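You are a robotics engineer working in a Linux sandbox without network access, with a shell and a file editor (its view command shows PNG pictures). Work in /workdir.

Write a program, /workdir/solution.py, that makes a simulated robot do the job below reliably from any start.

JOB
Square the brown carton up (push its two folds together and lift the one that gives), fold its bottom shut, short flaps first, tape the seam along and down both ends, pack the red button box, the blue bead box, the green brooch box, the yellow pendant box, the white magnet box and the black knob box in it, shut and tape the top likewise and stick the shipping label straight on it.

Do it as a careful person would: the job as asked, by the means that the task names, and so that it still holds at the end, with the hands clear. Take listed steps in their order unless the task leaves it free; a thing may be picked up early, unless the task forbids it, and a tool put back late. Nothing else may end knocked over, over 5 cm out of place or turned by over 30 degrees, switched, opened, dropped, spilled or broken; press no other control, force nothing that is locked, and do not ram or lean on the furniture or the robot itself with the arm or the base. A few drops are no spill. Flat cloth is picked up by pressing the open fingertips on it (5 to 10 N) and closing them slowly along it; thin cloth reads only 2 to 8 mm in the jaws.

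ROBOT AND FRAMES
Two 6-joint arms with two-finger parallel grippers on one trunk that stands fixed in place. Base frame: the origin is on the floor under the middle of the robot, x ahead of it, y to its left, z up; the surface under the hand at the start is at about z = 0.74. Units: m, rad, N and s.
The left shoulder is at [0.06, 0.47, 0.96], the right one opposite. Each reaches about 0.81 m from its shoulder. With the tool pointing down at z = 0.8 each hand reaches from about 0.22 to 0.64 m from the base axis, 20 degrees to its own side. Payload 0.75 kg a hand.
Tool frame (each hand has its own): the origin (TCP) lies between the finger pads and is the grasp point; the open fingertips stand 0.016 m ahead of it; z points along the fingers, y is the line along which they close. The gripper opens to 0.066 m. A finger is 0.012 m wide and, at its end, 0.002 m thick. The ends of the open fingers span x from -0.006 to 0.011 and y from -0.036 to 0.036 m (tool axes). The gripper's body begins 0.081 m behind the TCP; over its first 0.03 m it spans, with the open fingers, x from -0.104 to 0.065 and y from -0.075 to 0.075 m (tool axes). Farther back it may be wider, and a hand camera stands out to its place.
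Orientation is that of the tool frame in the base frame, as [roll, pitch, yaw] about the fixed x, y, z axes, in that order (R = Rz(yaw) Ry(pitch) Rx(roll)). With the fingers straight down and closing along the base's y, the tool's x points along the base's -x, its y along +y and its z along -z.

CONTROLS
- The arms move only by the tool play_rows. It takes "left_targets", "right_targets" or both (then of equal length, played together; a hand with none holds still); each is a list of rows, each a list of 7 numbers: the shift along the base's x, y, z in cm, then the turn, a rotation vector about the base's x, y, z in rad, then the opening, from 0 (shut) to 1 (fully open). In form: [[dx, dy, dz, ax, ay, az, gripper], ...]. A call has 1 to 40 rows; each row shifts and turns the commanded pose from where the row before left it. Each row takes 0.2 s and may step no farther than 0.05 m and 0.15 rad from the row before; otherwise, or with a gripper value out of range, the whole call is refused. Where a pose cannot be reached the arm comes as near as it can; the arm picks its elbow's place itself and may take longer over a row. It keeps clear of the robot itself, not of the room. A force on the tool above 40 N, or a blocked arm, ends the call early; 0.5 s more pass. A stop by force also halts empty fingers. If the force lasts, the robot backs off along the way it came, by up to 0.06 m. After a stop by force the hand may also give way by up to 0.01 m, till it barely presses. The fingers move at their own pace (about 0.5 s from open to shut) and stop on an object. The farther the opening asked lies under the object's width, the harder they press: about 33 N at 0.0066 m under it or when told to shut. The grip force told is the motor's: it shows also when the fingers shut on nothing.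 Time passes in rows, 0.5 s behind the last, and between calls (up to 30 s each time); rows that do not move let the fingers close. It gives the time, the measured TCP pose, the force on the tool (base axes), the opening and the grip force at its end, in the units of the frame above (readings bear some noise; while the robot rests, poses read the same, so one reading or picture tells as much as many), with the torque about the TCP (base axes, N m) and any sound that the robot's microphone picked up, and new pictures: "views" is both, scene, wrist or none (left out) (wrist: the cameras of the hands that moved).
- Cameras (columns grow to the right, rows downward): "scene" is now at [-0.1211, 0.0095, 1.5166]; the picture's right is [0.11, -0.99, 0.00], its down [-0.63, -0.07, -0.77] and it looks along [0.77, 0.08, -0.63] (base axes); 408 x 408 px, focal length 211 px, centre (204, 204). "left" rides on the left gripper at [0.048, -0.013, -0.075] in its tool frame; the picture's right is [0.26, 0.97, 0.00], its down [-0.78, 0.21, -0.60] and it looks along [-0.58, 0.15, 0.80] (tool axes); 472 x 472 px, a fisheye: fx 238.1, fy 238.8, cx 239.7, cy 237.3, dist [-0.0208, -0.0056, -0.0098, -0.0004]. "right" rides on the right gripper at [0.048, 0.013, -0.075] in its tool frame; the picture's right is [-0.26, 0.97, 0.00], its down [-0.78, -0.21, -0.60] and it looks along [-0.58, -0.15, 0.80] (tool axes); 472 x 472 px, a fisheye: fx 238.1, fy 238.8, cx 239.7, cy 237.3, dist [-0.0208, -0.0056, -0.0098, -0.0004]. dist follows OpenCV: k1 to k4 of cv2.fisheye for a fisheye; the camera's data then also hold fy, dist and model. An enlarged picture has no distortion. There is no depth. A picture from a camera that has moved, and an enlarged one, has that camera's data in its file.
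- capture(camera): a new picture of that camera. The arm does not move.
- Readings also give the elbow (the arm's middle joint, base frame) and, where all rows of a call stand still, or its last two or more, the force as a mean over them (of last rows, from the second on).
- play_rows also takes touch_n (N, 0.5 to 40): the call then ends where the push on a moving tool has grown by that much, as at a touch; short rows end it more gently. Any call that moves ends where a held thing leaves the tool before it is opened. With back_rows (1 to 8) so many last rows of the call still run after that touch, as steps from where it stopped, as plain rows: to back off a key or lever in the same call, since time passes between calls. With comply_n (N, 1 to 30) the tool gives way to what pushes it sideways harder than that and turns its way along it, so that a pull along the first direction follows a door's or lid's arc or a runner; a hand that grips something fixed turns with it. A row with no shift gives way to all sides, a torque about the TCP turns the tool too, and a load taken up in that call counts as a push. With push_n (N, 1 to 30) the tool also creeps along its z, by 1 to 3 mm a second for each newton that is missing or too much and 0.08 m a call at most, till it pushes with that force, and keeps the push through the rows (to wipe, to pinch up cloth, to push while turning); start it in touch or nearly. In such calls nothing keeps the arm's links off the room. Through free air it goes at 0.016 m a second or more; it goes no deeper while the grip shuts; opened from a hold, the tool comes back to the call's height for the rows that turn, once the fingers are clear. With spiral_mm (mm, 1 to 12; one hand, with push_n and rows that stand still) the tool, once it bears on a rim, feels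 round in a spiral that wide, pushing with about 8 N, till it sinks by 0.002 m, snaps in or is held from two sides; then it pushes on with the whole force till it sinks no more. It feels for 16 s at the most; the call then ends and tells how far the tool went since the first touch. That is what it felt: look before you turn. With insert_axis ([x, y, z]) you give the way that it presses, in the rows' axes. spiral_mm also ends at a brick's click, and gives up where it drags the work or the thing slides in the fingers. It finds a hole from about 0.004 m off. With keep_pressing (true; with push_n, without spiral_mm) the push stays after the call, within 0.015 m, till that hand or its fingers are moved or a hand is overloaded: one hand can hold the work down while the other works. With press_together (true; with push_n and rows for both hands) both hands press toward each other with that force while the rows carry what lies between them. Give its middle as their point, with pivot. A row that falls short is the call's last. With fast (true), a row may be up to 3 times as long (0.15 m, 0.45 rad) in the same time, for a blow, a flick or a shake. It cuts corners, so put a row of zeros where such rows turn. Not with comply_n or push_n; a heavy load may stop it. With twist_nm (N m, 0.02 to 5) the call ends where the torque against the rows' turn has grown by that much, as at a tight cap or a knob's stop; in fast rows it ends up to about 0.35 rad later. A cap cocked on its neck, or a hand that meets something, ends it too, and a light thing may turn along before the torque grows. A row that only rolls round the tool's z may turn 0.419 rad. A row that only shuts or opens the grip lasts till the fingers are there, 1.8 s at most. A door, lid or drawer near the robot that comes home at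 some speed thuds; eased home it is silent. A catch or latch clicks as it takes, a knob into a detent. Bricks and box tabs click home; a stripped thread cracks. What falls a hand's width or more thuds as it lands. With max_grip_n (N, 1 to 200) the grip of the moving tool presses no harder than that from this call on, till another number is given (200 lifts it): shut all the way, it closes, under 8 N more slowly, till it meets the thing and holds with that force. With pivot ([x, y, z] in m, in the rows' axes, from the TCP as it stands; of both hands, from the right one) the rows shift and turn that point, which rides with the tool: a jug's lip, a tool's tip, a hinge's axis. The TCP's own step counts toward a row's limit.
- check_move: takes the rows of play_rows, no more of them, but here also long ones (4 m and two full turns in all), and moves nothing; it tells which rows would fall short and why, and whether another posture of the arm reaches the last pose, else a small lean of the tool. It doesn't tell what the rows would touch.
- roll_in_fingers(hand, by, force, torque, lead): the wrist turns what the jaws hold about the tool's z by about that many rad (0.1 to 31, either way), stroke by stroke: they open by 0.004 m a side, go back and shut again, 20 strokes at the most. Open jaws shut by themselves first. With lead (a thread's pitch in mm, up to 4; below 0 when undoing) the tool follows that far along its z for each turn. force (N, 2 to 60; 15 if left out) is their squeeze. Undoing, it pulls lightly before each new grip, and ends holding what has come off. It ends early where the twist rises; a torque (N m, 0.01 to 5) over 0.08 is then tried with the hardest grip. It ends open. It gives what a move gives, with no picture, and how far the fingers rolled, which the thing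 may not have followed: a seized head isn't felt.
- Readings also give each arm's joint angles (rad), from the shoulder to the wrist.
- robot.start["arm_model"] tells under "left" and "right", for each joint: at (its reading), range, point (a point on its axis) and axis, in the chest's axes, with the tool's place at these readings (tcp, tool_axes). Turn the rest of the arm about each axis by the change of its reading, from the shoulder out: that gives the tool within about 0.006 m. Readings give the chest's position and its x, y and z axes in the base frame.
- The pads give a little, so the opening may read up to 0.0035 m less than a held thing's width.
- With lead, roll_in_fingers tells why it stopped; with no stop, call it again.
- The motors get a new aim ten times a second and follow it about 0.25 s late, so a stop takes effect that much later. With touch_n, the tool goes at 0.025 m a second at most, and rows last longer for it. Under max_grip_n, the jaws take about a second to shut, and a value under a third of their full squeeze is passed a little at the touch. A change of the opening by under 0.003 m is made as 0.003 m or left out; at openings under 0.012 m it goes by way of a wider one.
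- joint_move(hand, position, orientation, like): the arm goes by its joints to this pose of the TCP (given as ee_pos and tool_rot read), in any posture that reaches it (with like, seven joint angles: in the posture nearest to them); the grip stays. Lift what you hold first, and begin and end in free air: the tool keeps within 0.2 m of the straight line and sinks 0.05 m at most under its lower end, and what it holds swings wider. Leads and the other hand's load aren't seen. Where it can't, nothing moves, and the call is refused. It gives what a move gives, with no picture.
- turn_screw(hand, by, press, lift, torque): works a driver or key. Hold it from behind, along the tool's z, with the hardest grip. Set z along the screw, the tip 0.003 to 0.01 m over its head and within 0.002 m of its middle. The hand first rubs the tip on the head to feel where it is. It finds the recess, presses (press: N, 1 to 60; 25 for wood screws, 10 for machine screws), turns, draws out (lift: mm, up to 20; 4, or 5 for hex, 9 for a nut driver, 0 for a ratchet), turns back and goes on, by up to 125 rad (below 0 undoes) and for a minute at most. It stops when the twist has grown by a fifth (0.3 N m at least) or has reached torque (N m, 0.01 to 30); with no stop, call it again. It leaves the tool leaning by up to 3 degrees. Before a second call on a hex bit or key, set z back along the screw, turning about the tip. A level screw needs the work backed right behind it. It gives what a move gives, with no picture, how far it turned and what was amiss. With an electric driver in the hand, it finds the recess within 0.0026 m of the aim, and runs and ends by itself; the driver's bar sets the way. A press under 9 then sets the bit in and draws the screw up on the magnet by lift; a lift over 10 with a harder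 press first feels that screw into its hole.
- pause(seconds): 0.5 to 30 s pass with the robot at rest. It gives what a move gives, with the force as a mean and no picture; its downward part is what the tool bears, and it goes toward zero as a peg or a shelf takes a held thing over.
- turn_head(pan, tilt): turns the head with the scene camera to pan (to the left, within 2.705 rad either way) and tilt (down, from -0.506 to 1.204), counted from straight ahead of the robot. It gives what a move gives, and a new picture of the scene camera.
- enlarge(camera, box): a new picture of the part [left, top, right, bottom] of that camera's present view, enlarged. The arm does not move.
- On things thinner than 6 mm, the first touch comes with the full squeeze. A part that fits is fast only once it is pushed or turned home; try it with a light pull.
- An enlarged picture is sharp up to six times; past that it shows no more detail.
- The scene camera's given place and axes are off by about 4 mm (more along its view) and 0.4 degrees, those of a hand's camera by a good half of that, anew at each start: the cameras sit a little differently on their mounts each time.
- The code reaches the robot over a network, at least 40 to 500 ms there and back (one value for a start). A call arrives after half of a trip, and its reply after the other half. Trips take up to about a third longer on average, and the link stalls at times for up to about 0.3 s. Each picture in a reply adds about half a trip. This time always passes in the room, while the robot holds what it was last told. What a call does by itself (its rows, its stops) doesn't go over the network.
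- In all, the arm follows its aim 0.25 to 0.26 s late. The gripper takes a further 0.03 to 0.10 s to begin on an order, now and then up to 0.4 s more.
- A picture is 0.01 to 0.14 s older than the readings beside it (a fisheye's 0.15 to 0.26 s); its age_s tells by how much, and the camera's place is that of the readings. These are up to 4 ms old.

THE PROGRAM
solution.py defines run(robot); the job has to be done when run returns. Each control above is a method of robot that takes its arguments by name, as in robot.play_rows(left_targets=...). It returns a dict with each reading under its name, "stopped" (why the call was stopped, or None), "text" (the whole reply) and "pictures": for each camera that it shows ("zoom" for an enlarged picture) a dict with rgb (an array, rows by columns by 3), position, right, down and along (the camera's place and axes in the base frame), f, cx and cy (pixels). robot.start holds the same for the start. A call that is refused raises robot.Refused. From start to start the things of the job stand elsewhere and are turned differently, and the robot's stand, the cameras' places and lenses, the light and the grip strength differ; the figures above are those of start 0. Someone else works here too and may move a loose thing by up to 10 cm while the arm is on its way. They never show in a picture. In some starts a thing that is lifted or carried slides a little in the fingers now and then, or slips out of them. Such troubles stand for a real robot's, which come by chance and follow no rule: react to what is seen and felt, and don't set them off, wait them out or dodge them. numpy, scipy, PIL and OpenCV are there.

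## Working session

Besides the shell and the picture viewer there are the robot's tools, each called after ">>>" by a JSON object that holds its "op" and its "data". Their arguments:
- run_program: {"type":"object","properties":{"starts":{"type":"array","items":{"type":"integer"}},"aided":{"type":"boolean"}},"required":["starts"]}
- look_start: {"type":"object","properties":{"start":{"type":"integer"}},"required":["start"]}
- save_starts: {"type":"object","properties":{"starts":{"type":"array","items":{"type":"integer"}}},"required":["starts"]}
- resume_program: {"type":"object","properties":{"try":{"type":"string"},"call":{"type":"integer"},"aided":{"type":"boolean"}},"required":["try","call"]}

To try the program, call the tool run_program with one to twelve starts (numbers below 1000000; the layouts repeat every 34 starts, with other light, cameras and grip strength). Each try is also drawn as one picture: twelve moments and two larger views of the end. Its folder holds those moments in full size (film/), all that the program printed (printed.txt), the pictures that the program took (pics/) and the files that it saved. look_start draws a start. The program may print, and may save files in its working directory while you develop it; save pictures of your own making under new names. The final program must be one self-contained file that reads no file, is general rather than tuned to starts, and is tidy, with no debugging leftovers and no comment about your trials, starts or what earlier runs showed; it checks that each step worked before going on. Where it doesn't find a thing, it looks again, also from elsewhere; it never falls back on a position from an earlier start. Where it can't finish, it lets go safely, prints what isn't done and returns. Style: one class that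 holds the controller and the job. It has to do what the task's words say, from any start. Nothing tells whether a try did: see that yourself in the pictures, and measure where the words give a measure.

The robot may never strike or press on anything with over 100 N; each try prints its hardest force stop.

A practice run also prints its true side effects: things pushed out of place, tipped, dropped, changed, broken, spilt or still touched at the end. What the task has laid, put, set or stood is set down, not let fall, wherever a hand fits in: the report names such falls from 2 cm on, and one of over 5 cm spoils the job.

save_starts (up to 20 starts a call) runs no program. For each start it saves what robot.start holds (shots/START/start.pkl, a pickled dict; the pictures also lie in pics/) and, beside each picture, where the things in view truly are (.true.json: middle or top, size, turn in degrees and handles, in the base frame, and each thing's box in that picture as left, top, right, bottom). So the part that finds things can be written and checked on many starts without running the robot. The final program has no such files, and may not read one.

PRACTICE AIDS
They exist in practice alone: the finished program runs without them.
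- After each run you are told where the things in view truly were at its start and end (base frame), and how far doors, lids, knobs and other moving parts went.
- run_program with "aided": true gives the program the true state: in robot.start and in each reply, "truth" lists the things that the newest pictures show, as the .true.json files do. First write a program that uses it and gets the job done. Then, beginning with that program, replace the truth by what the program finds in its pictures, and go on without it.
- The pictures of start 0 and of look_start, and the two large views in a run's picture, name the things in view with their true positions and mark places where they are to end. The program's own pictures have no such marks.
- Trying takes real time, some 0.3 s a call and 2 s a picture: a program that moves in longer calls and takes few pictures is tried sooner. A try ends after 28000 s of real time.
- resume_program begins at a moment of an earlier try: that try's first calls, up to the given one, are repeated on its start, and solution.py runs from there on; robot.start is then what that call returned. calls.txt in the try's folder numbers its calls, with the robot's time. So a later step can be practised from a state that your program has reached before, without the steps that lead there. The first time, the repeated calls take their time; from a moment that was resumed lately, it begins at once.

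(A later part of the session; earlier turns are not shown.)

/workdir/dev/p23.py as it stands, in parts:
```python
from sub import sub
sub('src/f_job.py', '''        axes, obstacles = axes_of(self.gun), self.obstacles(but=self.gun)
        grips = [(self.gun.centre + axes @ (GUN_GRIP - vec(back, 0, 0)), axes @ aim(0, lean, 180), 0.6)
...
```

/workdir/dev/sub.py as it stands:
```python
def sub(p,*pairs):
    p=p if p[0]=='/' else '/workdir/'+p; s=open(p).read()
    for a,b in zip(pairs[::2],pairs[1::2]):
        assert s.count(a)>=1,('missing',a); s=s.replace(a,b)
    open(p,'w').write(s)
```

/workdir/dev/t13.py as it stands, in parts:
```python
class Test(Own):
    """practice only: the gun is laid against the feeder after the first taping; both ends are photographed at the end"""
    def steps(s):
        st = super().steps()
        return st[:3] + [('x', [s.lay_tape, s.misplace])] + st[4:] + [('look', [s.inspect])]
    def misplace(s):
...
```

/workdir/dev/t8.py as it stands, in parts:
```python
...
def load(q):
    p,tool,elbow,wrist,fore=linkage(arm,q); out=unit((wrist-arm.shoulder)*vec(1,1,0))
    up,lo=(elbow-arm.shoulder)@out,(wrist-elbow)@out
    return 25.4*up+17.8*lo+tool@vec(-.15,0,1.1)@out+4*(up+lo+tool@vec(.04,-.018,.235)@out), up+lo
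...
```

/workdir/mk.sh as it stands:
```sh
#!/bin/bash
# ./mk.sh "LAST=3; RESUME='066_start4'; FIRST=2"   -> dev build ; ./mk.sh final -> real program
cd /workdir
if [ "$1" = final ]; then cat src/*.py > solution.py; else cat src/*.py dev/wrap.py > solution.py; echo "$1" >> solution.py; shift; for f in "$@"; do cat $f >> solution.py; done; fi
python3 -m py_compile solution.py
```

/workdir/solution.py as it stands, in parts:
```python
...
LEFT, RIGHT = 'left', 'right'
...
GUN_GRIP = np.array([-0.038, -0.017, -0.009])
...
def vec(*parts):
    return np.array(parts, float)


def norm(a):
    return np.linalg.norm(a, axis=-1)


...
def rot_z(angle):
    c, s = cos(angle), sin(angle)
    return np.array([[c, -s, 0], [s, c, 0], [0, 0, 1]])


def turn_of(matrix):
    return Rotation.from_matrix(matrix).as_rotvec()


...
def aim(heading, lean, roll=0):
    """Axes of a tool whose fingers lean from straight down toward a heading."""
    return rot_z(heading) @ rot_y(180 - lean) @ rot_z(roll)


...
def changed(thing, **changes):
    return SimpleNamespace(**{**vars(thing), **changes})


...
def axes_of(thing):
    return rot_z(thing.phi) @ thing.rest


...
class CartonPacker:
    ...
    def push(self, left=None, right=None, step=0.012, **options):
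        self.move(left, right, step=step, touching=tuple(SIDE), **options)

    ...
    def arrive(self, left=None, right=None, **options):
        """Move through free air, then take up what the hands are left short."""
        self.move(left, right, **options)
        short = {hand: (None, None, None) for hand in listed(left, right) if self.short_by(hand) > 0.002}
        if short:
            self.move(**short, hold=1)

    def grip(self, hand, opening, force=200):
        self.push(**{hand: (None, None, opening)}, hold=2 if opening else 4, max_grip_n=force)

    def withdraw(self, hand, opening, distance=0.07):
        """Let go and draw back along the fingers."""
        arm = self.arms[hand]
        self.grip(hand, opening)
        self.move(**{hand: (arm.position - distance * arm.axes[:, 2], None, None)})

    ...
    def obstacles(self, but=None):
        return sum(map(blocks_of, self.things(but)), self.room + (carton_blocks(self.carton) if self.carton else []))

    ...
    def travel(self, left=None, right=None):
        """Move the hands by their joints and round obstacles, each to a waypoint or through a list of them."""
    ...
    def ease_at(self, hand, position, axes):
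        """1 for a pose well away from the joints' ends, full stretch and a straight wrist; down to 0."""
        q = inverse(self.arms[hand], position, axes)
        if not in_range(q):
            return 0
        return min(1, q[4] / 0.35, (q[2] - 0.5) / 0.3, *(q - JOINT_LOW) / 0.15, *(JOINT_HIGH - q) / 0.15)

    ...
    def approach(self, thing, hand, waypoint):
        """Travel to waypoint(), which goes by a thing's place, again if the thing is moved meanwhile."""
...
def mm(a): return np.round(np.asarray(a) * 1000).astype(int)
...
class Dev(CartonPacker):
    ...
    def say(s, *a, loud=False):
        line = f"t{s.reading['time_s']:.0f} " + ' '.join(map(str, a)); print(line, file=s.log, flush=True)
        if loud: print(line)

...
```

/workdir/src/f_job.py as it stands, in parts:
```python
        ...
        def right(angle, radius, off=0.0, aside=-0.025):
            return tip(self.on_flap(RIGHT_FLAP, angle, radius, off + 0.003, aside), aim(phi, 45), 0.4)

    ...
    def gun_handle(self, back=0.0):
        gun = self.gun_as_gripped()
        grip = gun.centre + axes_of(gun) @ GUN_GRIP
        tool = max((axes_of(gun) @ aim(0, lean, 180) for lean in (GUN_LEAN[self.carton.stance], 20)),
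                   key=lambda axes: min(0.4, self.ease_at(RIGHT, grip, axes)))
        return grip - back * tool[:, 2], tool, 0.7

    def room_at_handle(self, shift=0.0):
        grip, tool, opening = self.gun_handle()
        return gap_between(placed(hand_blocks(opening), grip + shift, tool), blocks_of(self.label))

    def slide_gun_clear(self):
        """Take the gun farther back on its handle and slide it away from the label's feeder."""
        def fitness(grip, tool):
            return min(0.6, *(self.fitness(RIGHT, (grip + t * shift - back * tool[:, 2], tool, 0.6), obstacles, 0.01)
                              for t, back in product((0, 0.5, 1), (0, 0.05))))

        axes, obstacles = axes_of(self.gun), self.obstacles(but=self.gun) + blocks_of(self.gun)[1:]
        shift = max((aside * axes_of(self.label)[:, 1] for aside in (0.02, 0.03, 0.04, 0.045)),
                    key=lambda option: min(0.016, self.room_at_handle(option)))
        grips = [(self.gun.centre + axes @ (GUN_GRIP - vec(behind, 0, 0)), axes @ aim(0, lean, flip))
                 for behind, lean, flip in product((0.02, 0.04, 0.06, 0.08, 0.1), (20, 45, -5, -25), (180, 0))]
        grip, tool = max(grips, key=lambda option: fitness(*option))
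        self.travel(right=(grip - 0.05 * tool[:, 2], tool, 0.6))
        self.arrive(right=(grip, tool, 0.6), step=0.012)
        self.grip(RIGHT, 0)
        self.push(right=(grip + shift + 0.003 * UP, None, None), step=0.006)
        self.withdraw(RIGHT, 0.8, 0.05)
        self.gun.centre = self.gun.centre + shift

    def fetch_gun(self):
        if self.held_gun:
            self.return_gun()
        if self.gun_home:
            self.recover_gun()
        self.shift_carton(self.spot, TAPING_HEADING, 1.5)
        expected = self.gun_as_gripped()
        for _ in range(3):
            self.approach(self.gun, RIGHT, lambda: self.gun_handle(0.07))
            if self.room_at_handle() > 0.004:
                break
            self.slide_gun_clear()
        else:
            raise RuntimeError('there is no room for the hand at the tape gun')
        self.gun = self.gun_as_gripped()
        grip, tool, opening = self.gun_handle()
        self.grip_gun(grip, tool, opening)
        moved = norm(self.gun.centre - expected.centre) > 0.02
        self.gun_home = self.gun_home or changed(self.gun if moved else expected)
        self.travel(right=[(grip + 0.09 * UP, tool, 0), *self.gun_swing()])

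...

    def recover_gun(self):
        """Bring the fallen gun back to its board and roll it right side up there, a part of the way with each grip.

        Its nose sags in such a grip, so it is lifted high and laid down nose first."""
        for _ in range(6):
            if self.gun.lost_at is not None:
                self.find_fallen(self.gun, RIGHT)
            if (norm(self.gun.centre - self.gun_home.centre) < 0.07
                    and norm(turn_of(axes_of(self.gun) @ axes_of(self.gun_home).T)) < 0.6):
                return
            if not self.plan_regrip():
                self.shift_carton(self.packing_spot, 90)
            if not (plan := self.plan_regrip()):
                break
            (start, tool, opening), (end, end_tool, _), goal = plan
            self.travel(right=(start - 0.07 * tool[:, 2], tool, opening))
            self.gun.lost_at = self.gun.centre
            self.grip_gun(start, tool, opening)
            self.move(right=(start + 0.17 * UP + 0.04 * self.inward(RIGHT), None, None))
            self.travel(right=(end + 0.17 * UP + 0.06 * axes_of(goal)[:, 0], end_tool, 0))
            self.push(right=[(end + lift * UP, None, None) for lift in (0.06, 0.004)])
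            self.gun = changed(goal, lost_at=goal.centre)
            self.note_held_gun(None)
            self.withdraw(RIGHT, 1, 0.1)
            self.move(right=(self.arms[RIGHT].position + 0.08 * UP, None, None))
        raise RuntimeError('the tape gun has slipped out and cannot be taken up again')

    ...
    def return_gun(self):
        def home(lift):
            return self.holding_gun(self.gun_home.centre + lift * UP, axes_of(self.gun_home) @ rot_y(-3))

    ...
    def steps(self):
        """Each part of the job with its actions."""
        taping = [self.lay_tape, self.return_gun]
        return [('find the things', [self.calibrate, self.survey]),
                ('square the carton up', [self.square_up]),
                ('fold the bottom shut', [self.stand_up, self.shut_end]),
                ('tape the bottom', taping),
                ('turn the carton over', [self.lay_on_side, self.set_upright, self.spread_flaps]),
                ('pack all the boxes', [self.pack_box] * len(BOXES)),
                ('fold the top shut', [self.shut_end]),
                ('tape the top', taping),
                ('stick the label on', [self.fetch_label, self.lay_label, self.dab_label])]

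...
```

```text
truly, parts that move: brown carton back bottom flap turns from 90 (shut) to 0 (open) degrees: 0 at the start, -1.6 to 90.3 on the way, 90.3 at the end; brown carton front bottom flap turns from 90 (shut) to 0 (open) degrees: 0 at the start, -1.1 to 90.3 on the way, 90.2 at the end; brown carton left bottom flap turns from 90 (shut) to 0 (open) degrees: 0 at the start, 0 to 108.2 on the way, 90 at the end; brown carton back wall turns from 90 (shut) to 0 (open) degrees: 178 at the start, 45 to 178 on the way, 91.6 at the end; brown carton left wall turns from 90 (shut) to 0 (open) degrees: 2 at the start, 2 to 135 on the way, 88.4 at the end; brown carton back top flap turns from 90 (shut) to 0 (open) degrees: 0 at the start, -0.5 to 2 on the way, 2 at the end; brown carton left top flap turns from 90 (shut) to 0 (open) degrees: 0 at the start, 0 to 0.2 on the way, -0 at the end; brown carton front top flap turns from 90 (shut) to 0 (open) degrees: 0 at the start, 0 to 3.4 on the way, 1.2 at the end
t422 STOP fetch_gun:1549/travel stopped in row 5 (right hand): the held thing left the tool; the commanded pose is now the [ 0.76  0.19  2.01 -0.47  0.6  -1.91]
t422 RETRY stopped in row 5 (right hand): the held thing left the tool; the commanded pose is now the ['lay_tape:1691', 'fetch_gun:1549']
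t647 MISPLACE 0 [ 433 -196  781]
t662 FAILED 8 PicklingError("Can't pickle <class '<run_path>.Test'>: import of module '<run_path>' failed") [] inv [392   6] phi154 th88 f[90 90 90 90] tilt[1 1 0] age14

start 171: the program ran to its end; ended at 420 s after 208 calls; force stops 0; side effects: none; picture: runs/107_start171/film.png
truly, at the start (base frame, m): brown carton middle [0.449, 0.073, 0.742], turned -122.0 degrees; red button box middle [0.467, 0.457, 0.769], turned -177.0 degrees; brown carton inside top [0.413, 0.095, 0.818], turned -122.0 degrees; blue bead box middle [0.373, 0.457, 0.769], turned 176.0 degrees; green brooch box middle [0.467, 0.367, 0.769], turned -179.0 degrees; yellow pendant box middle [0.373, 0.367, 0.769], turned -177.0 degrees; white magnet box middle [0.467, 0.277, 0.769], turned 176.0 degrees; black knob box middle [0.373, 0.277, 0.769], turned -179.0 degrees; shipping label middle [0.445, -0.469, 0.827], turned -86.0 degrees; brown carton back bottom flap middle [0.297, -0.01, 0.751], turned to 0.0 degrees (shut 90.0, open 0.0); brown carton back wall middle [0.371, -0.055, 0.751], turned to 178.0 degrees (shut 90.0, open 0.0); brown carton front bottom flap middle [0.376, 0.118, 0.742], turned to 0.0 degrees (shut 90.0, open 0.0); brown carton left bottom flap middle [0.395, 0.142, 0.748], turned to 0.0 degrees (shut 90.0, open 0.0); brown carton left wall middle [0.465, 0.098, 0.748], turned to 2.0 degrees (shut 90.0, open 0.0); brown carton back top flap middle [0.444, -0.1, 0.751], turned to 0.0 degrees (shut 90.0, open 0.0); brown carton front top flap middle [0.523, 0.027, 0.742], turned to 0.0 degrees (shut 90.0, open 0.0)
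truly, at the end (base frame, m): brown carton middle [0.353, -0.076, 0.864], turned -26.0 degrees; red button box middle [0.467, 0.457, 0.769], turned -177.0 degrees; brown carton inside top [0.387, -0.007, 0.906], turned -26.0 degrees; blue bead box middle [0.373, 0.457, 0.769], turned 176.0 degrees; green brooch box middle [0.467, 0.367, 0.769], turned -179.0 degrees; yellow pendant box middle [0.373, 0.367, 0.769], turned -177.0 degrees; white magnet box middle [0.467, 0.277, 0.769], turned 176.0 degrees; black knob box middle [0.373, 0.277, 0.769], turned -179.0 degrees; shipping label middle [0.45, -0.479, 0.827], turned -81.0 degrees; brown carton front bottom flap middle [0.37, -0.041, 0.912], turned to 90.3 degrees (shut 90.0, open 0.0); brown carton right bottom flap middle [0.45, -0.037, 0.908], turned to 90.0 degrees (shut 90.0, open 0.0); brown carton right wall middle [0.484, -0.054, 0.864], turned to 88.5 degrees (shut 90.0, open 0.0); red tape gun middle [0.439, -0.371, 0.781], turned 16.0 degrees; brown carton back wall middle [0.424, 0.061, 0.864], turned to 91.5 degrees (shut 90.0, open 0.0); order board middle [0.42, 0.367, 0.746], turned 180.0 degrees; brown carton back bottom flap middle [0.407, 0.026, 0.912], turned to 90.3 degrees (shut 90.0, open 0.0)
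truly, parts that move: brown carton back bottom flap turns from 90 (shut) to 0 (open) degrees: 0 at the start, -1.7 to 90.3 on the way, 90.3 at the end; brown carton back wall turns from 90 (shut) to 0 (open) degrees: 178 at the start, 45 to 178 on the way, 91.5 at the end; brown carton front bottom flap turns from 90 (shut) to 0 (open) degrees: 0 at the start, -1.1 to 90.3 on the way, 90.3 at the end; brown carton left bottom flap turns from 90 (shut) to 0 (open) degrees: 0 at the start, 0 to 109.6 on the way, 90 at the end; brown carton left wall turns from 90 (shut) to 0 (open) degrees: 2 at the start, 2 to 135 on the way, 88.5 at the end; brown carton back top flap turns from 90 (shut) to 0 (open) degrees: 0 at the start, -0.5 to 0.2 on the way, 0.2 at the end; brown carton front top flap turns from 90 (shut) to 0 (open) degrees: 0 at the start, -2 to 2.1 on the way, 1.5 at the end; brown carton left top flap turns from 90 (shut) to 0 (open) degrees: 0 at the start, 0 to 0 on the way, 0 at the end
t380 MISPLACE 0 [ 439 -324  781]
t400 RETRY the right hand cannot reach [ 0.38 -0.4   0.87] ['misplace:2290', 'return_gun:1645']
t420 MISPLACE 0 [ 439 -324  781]
t420 FAILED 7 AttributeError("'NoneType' object has no attribute 'axes'") ['misplace:2290', 'return_gun:1640', 'home:1638', 'holding_gun:1491'] inv [388  -7] phi154 th88 f[90 90 90 90] tilt[1 1 0] age0

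start 224: the program ran to its end; ended at 533 s after 212 calls; force stops 1, the hardest at 47 N; side effects: none; picture: runs/107_start224/film.png
truly, at the start (base frame, m): red button box middle [0.438, 0.283, 0.769], turned -81.0 degrees; brown carton inside top [0.421, -0.019, 0.818], turned -92.0 degrees; blue bead box middle [0.449, 0.189, 0.769], turned -88.0 degrees; green brooch box middle [0.528, 0.292, 0.769], turned -83.0 degrees; yellow pendant box middle [0.538, 0.199, 0.769], turned -81.0 degrees; white magnet box middle [0.617, 0.302, 0.769], turned -88.0 degrees; black knob box middle [0.628, 0.209, 0.769], turned -83.0 degrees; shipping label middle [0.566, -0.523, 0.827], turned -92.0 degrees; brown carton back bottom flap middle [0.372, -0.168, 0.751], turned to 0.0 degrees (shut 90.0, open 0.0); brown carton back wall middle [0.459, -0.17, 0.751], turned to 178.0 degrees (shut 90.0, open 0.0); brown carton front bottom flap middle [0.377, -0.018, 0.742], turned to 0.0 degrees (shut 90.0, open 0.0); brown carton left bottom flap middle [0.382, 0.012, 0.748], turned to 0.0 degrees (shut 90.0, open 0.0); brown carton left wall middle [0.464, 0.009, 0.748], turned to 2.0 degrees (shut 90.0, open 0.0); brown carton back top flap middle [0.545, -0.173, 0.751], turned to 0.0 degrees (shut 90.0, open 0.0); brown carton front top flap middle [0.55, -0.023, 0.742], turned to 0.0 degrees (shut 90.0, open 0.0); brown carton left top flap middle [0.547, 0.007, 0.748], turned to 0.0 degrees (shut 90.0, open 0.0)
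truly, at the end (base frame, m): brown carton middle [0.384, -0.078, 0.864], turned -27.0 degrees; red button box middle [0.438, 0.283, 0.769], turned -81.0 degrees; brown carton inside top [0.419, -0.01, 0.906], turned -27.0 degrees; blue bead box middle [0.449, 0.189, 0.769], turned -88.0 degrees; green brooch box middle [0.528, 0.292, 0.769], turned -83.0 degrees; yellow pendant box middle [0.538, 0.199, 0.769], turned -81.0 degrees; white magnet box middle [0.617, 0.302, 0.769], turned -88.0 degrees; black knob box middle [0.628, 0.209, 0.769], turned -83.0 degrees; shipping label middle [0.569, -0.534, 0.827], turned -89.0 degrees; red tape gun middle [0.57, -0.424, 0.781], turned 10.0 degrees; tape board middle [0.574, -0.452, 0.746], turned -92.0 degrees; label feeder middle [0.595, -0.533, 0.789], turned -89.0 degrees; brown carton back wall middle [0.457, 0.057, 0.864], turned to 91.3 degrees (shut 90.0, open 0.0); brown carton left bottom flap middle [0.359, 0.02, 0.908], turned to 90.0 degrees (shut 90.0, open 0.0); brown carton back bottom flap middle [0.439, 0.023, 0.912], turned to 90.3 degrees (shut 90.0, open 0.0); brown carton left wall middle [0.325, 0.038, 0.864], turned to 88.7 degrees (shut 90.0, open 0.0)
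truly, parts that move: brown carton back bottom flap turns from 90 (shut) to 0 (open) degrees: 0 at the start, -2 to 90.3 on the way, 90.3 at the end; brown carton back wall turns from 90 (shut) to 0 (open) degrees: 178 at the start, 45 to 178 on the way, 91.3 at the end; brown carton front bottom flap turns from 90 (shut) to 0 (open) degrees: 0 at the start, -1 to 90.3 on the way, 90.2 at the end; brown carton left bottom flap turns from 90 (shut) to 0 (open) degrees: 0 at the start, 0 to 103 on the way, 90 at the end; brown carton left wall turns from 90 (shut) to 0 (open) degrees: 2 at the start, 2 to 135 on the way, 88.7 at the end; brown carton back top flap turns from 90 (shut) to 0 (open) degrees: 0 at the start, -0.1 to 1.2 on the way, -0.1 at the end; brown carton front top flap turns from 90 (shut) to 0 (open) degrees: 0 at the start, -3.7 to 0 on the way, -3.7 at the end; brown carton left top flap turns from 90 (shut) to 0 (open) degrees: 0 at the start, -0.5 to 0.1 on the way, 0.1 at the end
t466 MISPLACE 0 [ 575 -374  781]
t486 STOP return_gun:1641/push stopped in row 2 (right hand): the force on the tool passed its limit at 47 N (the reading [0.04 0.46 2.01 0.61 0.14 2.4 ]
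t486 RETRY stopped in row 2 (right hand): the force on the tool passed its limit at 47 N (the reading ['misplace:2290', 'return_gun:1641']
t508 MISPLACE 0 [ 575 -374  781]
t533 FAILED 8 PicklingError("Can't pickle <class '<run_path>.Test'>: import of module '<run_path>' failed") [] inv [420 -11] phi153 th89 f[90 90 90 90] tilt[1 1 0] age25

start 226: the program ran to its end; ended at 382 s after 187 calls; force stops 0; side effects: none; picture: runs/107_start226/film.png
truly, at the start (base frame, m): brown carton middle [0.479, 0.157, 0.742], turned -94.0 degrees; red button box middle [0.429, 0.441, 0.769], turned -83.0 degrees; brown carton inside top [0.437, 0.16, 0.818], turned -94.0 degrees; blue bead box middle [0.435, 0.347, 0.769], turned -90.0 degrees; green brooch box middle [0.519, 0.447, 0.769], turned -85.0 degrees; yellow pendant box middle [0.525, 0.353, 0.769], turned -83.0 degrees; white magnet box middle [0.609, 0.453, 0.769], turned -90.0 degrees; black knob box middle [0.615, 0.36, 0.769], turned -85.0 degrees; shipping label middle [0.547, -0.372, 0.827], turned -90.0 degrees; brown carton back bottom flap middle [0.382, 0.014, 0.751], turned to 0.0 degrees (shut 90.0, open 0.0); brown carton back wall middle [0.468, 0.008, 0.751], turned to 178.0 degrees (shut 90.0, open 0.0); brown carton front bottom flap middle [0.393, 0.163, 0.742], turned to 0.0 degrees (shut 90.0, open 0.0); brown carton back top flap middle [0.555, 0.002, 0.751], turned to 0.0 degrees (shut 90.0, open 0.0); brown carton left bottom flap middle [0.399, 0.193, 0.748], turned to 0.0 degrees (shut 90.0, open 0.0); order board middle [0.522, 0.4, 0.746], turned -86.0 degrees; brown carton left wall middle [0.481, 0.188, 0.748], turned to 2.0 degrees (shut 90.0, open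 0.0)
truly, at the end (base frame, m): brown carton middle [0.373, -0.072, 0.864], turned -27.0 degrees; red button box middle [0.429, 0.441, 0.769], turned -83.0 degrees; brown carton inside top [0.408, -0.004, 0.906], turned -27.0 degrees; blue bead box middle [0.435, 0.347, 0.769], turned -90.0 degrees; green brooch box middle [0.519, 0.447, 0.769], turned -85.0 degrees; yellow pendant box middle [0.525, 0.353, 0.769], turned -83.0 degrees; white magnet box middle [0.609, 0.453, 0.769], turned -90.0 degrees; black knob box middle [0.615, 0.36, 0.769], turned -85.0 degrees; shipping label middle [0.547, -0.372, 0.827], turned -90.0 degrees; red tape gun middle [0.551, -0.256, 0.781], turned 5.0 degrees; tape board middle [0.552, -0.3, 0.746], turned -90.0 degrees; label feeder middle [0.573, -0.372, 0.789], turned -90.0 degrees; brown carton back bottom flap middle [0.43, 0.029, 0.912], turned to 90.3 degrees (shut 90.0, open 0.0); brown carton back wall middle [0.447, 0.063, 0.864], turned to 91.6 degrees (shut 90.0, open 0.0); brown carton left bottom flap middle [0.349, 0.026, 0.908], turned to 90.0 degrees (shut 90.0, open 0.0); brown carton right bottom flap middle [0.472, -0.035, 0.908], turned to 90.0 degrees (shut 90.0, open 0.0)
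truly, parts that move: brown carton back bottom flap turns from 90 (shut) to 0 (open) degrees: 0 at the start, -1.7 to 90.3 on the way, 90.3 at the end; brown carton back wall turns from 90 (shut) to 0 (open) degrees: 178 at the start, 45 to 178 on the way, 91.6 at the end; brown carton front bottom flap turns from 90 (shut) to 0 (open) degrees: 0 at the start, -0.3 to 90.3 on the way, 90.3 at the end; brown carton back top flap turns from 90 (shut) to 0 (open) degrees: 0 at the start, -0.3 to 2 on the way, 2 at the end; brown carton left bottom flap turns from 90 (shut) to 0 (open) degrees: 0 at the start, 0 to 107.4 on the way, 90 at the end; brown carton left wall turns from 90 (shut) to 0 (open) degrees: 2 at the start, 2 to 135 on the way, 88.4 at the end; brown carton left top flap turns from 90 (shut) to 0 (open) degrees: 0 at the start, 0 to 1.8 on the way, 0.7 at the end; brown carton front top flap turns from 90 (shut) to 0 (open) degrees: 0 at the start, -6.7 to 0.4 on the way, -5.6 at the end
t369 MISPLACE 3 [ 551 -225  781]
t382 FAILED 8 PicklingError("Can't pickle <class '<run_path>.Test'>: import of module '<run_path>' failed") [] inv [410  -5] phi153 th88 f[90 90 90 90] tilt[1 1 0] age12

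start 243: the program ran to its end; ended at 446 s after 195 calls; force stops 0; side effects: none; picture: runs/107_start243/film.png
truly, at the start (base frame, m): brown carton middle [0.427, 0.058, 0.742], turned -77.0 degrees; red button box middle [0.347, 0.351, 0.769], turned -88.0 degrees; brown carton inside top [0.386, 0.049, 0.818], turned -77.0 degrees; blue bead box middle [0.345, 0.257, 0.769], turned -95.0 degrees; green brooch box middle [0.437, 0.349, 0.769], turned -90.0 degrees; yellow pendant box middle [0.435, 0.255, 0.769], turned -88.0 degrees; white magnet box middle [0.527, 0.347, 0.769], turned -95.0 degrees; black knob box middle [0.525, 0.253, 0.769], turned -90.0 degrees; shipping label middle [0.428, -0.473, 0.827], turned -89.0 degrees; brown carton front bottom flap middle [0.343, 0.038, 0.742], turned to 0.0 degrees (shut 90.0, open 0.0); brown carton left bottom flap middle [0.34, 0.069, 0.748], turned to 0.0 degrees (shut 90.0, open 0.0); brown carton back bottom flap middle [0.378, -0.107, 0.751], turned to 0.0 degrees (shut 90.0, open 0.0); brown carton left wall middle [0.42, 0.088, 0.748], turned to 2.0 degrees (shut 90.0, open 0.0); brown carton back wall middle [0.462, -0.087, 0.751], turned to 178.0 degrees (shut 90.0, open 0.0); brown carton left top flap middle [0.5, 0.107, 0.748], turned to 0.0 degrees (shut 90.0, open 0.0); brown carton front top flap middle [0.511, 0.079, 0.742], turned to 0.0 degrees (shut 90.0, open 0.0)
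truly, at the end (base frame, m): brown carton middle [0.353, -0.072, 0.864], turned -28.0 degrees; red button box middle [0.347, 0.351, 0.769], turned -88.0 degrees; brown carton inside top [0.388, -0.004, 0.906], turned -28.0 degrees; blue bead box middle [0.345, 0.257, 0.769], turned -95.0 degrees; green brooch box middle [0.437, 0.349, 0.769], turned -90.0 degrees; yellow pendant box middle [0.435, 0.255, 0.769], turned -88.0 degrees; white magnet box middle [0.527, 0.347, 0.769], turned -95.0 degrees; black knob box middle [0.525, 0.253, 0.769], turned -90.0 degrees; shipping label middle [0.428, -0.473, 0.827], turned -89.0 degrees; red tape gun middle [0.437, -0.356, 0.781], turned 5.0 degrees; tape board middle [0.432, -0.401, 0.746], turned -89.0 degrees; label feeder middle [0.454, -0.473, 0.789], turned -89.0 degrees; brown carton back bottom flap middle [0.409, 0.029, 0.912], turned to 90.3 degrees (shut 90.0, open 0.0); brown carton back wall middle [0.427, 0.063, 0.864], turned to 91.4 degrees (shut 90.0, open 0.0); brown carton left bottom flap middle [0.328, 0.026, 0.908], turned to 90.0 degrees (shut 90.0, open 0.0); brown carton right bottom flap middle [0.451, -0.036, 0.908], turned to 90.0 degrees (shut 90.0, open 0.0)
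truly, parts that move: brown carton front bottom flap turns from 90 (shut) to 0 (open) degrees: 0 at the start, 0 to 90.3 on the way, 90.2 at the end; brown carton left bottom flap turns from 90 (shut) to 0 (open) degrees: 0 at the start, 0 to 107.4 on the way, 90 at the end; brown carton back bottom flap turns from 90 (shut) to 0 (open) degrees: 0 at the start, -1.6 to 90.3 on the way, 90.3 at the end; brown carton left wall turns from 90 (shut) to 0 (open) degrees: 2 at the start, 2 to 135 on the way, 88.6 at the end; brown carton back wall turns from 90 (shut) to 0 (open) degrees: 178 at the start, 45 to 178 on the way, 91.4 at the end; brown carton left top flap turns from 90 (shut) to 0 (open) degrees: 0 at the start, 0 to 0 on the way, 0 at the end; brown carton front top flap turns from 90 (shut) to 0 (open) degrees: 0 at the start, -0.2 to 0.9 on the way, 0.7 at the end; brown carton back top flap turns from 90 (shut) to 0 (open) degrees: 0 at the start, 0 to 2.4 on the way, 2.4 at the end
t430 MISPLACE 3 [ 428 -328  781]
t446 FAILED 8 PicklingError("Can't pickle <class '<run_path>.Test'>: import of module '<run_path>' failed") [] inv [390  -5] phi152 th89 f[90 90 90 90] tilt[1 1 0] age16
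```

```bash
cd /workdir/dev && cat > p24.py <<'E'
from sub import sub
sub('src/f_job.py', '''    def fetch_gun(self):
        if self.held_gun:
            self.return_gun()
        if self.gun_home:
            self.recover_gun()
''', '''    def put_gun_away(self, leeway=1):
        if self.held_gun:
            self.return_gun()
        if self.gun_home:
            self.recover_gun(leeway)

    def fetch_gun(self):
        self.put_gun_away(1.6)
''',
'def recover_gun(self):', 'def recover_gun(self, leeway):',
'''self.gun_home.centre) < 0.07
                    and norm(turn_of(axes_of(self.gun) @ axes_of(self.gun_home).T)) < 0.6):''',
'''self.gun_home.centre) < 0.043 * leeway
                    and norm(turn_of(axes_of(self.gun) @ axes_of(self.gun_home).T)) < 0.38 * leeway):''',
'taping = [self.lay_tape, self.return_gun]', 'taping = [self.lay_tape, self.put_gun_away]')
E
python3 p24.py; cd .. && python3 - <<'E'
s=open('dev/t13.py').read()
a=s.index("        return st[:3]"); b=s.index("    def slide_gun_clear")
s=s[:a]+'''        return st[:4] + [('x', [s.misplace])] + st[4:] + [('look', [s.inspect])]
    def misplace(s):
        if getattr(s, 'done', 0): return
        s.done = 1; home = changed(s.gun); k = int(abs(home.centre[0]) * 1e5) % 3
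        dx, dy, phi = ((-.005, -.044, 11), (.02, -.041, 11), (.02, -.03, 15))[k]
        goal = changed(home, centre=home.centre + rot_z(s.label.phi) @ vec(dx, dy, 0), phi=s.label.phi + phi)
        def wp(g, back, o): t = axes_of(g) @ aim(0, -5, 180); return g.centre + axes_of(g) @ (GUN_GRIP - vec(.09, 0, 0)) - back * t[:, 2], t, o
        s.say('MISPLACE', k, mm(home.centre), f'fit {s.fitness(RIGHT, wp(goal, 0, .7), s.obstacles(but=s.gun)):.1f}', loud=True)
        s.approach(s.gun, RIGHT, lambda: s.gun_handle(.07))
        s.travel(right=wp(s.gun, .05, .7)); s.arrive(right=wp(s.gun, 0, .7), step=.012); s.grip(RIGHT, 0)
        s.push(right=wp(goal, .003, 0), step=.006); s.gun, s.gun_home = goal, home; s.withdraw(RIGHT, .7, .1)
'''+s[b:]
open('dev/t13.py','w').write(s)
E
./mk.sh "LIMIT=7200; TRIES=4" dev/t13.py; cat > dev/x7.py <<'E'
import sys,pickle,glob; sys.path.insert(0,'/workdir')
from solution import *
for f in sorted(glob.glob('/workdir/runs/107*/state6.pkl')):
    s=Test.__new__(Test); vars(s).update(pickle.load(open(f,'rb'))); e=[]
    s.grip=s.withdraw=s.approach=lambda *a,**k:None; s.say=lambda *a,**k:print(f.split('/')[3],*a,end=' ')
    s.travel=s.arrive=s.push=lambda right,**k:e.append(round(float(s.ease_at(RIGHT,*right[:2])),1))
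    s.misplace(); print(e,mm(s.room_at_handle()))
print([a.__name__ for _,x in s.steps() for a in x])
E
python3 dev/x7.py
```

```text
107_start171 MISPLACE 2 [ 439 -324  781] fit 0.1 [1.0, 1.0, 0.1] -18
107_start214 MISPLACE 2 [ 443 -269  781] fit 0.1 [1.0, 1.0, 0.1] -19
107_start217 MISPLACE 0 [ 406 -329  781] fit 0.3 [1.0, 1.0, 0.3] -10
107_start222 MISPLACE 1 [ 434 -376  781] fit 0.9 [0.4, 0.3, 0.9] -26
107_start224 MISPLACE 2 [ 574 -371  781] fit 0.5 [0.9, 0.9, 0.5] -18
107_start226 MISPLACE 0 [ 551 -225  781] fit 0.7 [1.0, 1.0, 0.7] -13
107_start227 MISPLACE 1 [ 478 -215  781] fit 1.0 [1.0, 1.0, 1.0] -30
107_start231 MISPLACE 1 [ 432 -168  781] fit 1.0 [1.0, 1.0, 1.0] -29
107_start232 MISPLACE 0 [ 433 -196  781] fit 1.0 [1.0, 1.0, 1.0] -14
107_start243 MISPLACE 2 [ 428 -328  781] fit 0.0 [1.0, 1.0, 0.0] -17
['calibrate', 'survey', 'square_up', 'stand_up', 'shut_end', 'lay_tape', 'put_gun_away', 'misplace', 'lay_on_side', 'set_upright', 'spread_flaps', 'pack_box', 'pack_box', 'pack_box', 'pack_box', 'pack_box', 'pack_box', 'shut_end', 'lay_tape', 'put_gun_away', 'fetch_label', 'lay_label', 'dab_label', 'inspect']
```

```bash
cd /workdir && sed -i 's/aim(0, -5, 180); return/aim(0, -5, 0); return/' dev/t13.py && ./mk.sh "LIMIT=7200; TRIES=5" dev/t13.py; python3 dev/x7.py | cut -d' ' -f1,7- | head -10
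```

```text
107_start171  781] fit 1.0 [1.0, 1.0, 1.0] -18
107_start214  781] fit 1.0 [1.0, 1.0, 1.0] -19
107_start217  781] fit 1.0 [1.0, 1.0, 1.0] -10
107_start222  781] fit 1.0 [1.0, 1.0, 1.0] -26
107_start224  781] fit 1.0 [1.0, 1.0, 1.0] -18
107_start226  781] fit 1.0 [1.0, 1.0, 1.0] -13
107_start227  781] fit 1.0 [1.0, 1.0, 1.0] -30
107_start231  781] fit 1.0 [1.0, 1.0, 1.0] -29
107_start232  781] fit 1.0 [1.0, 1.0, 1.0] -14
107_start243  781] fit 1.0 [1.0, 1.0, 1.0] -17
```

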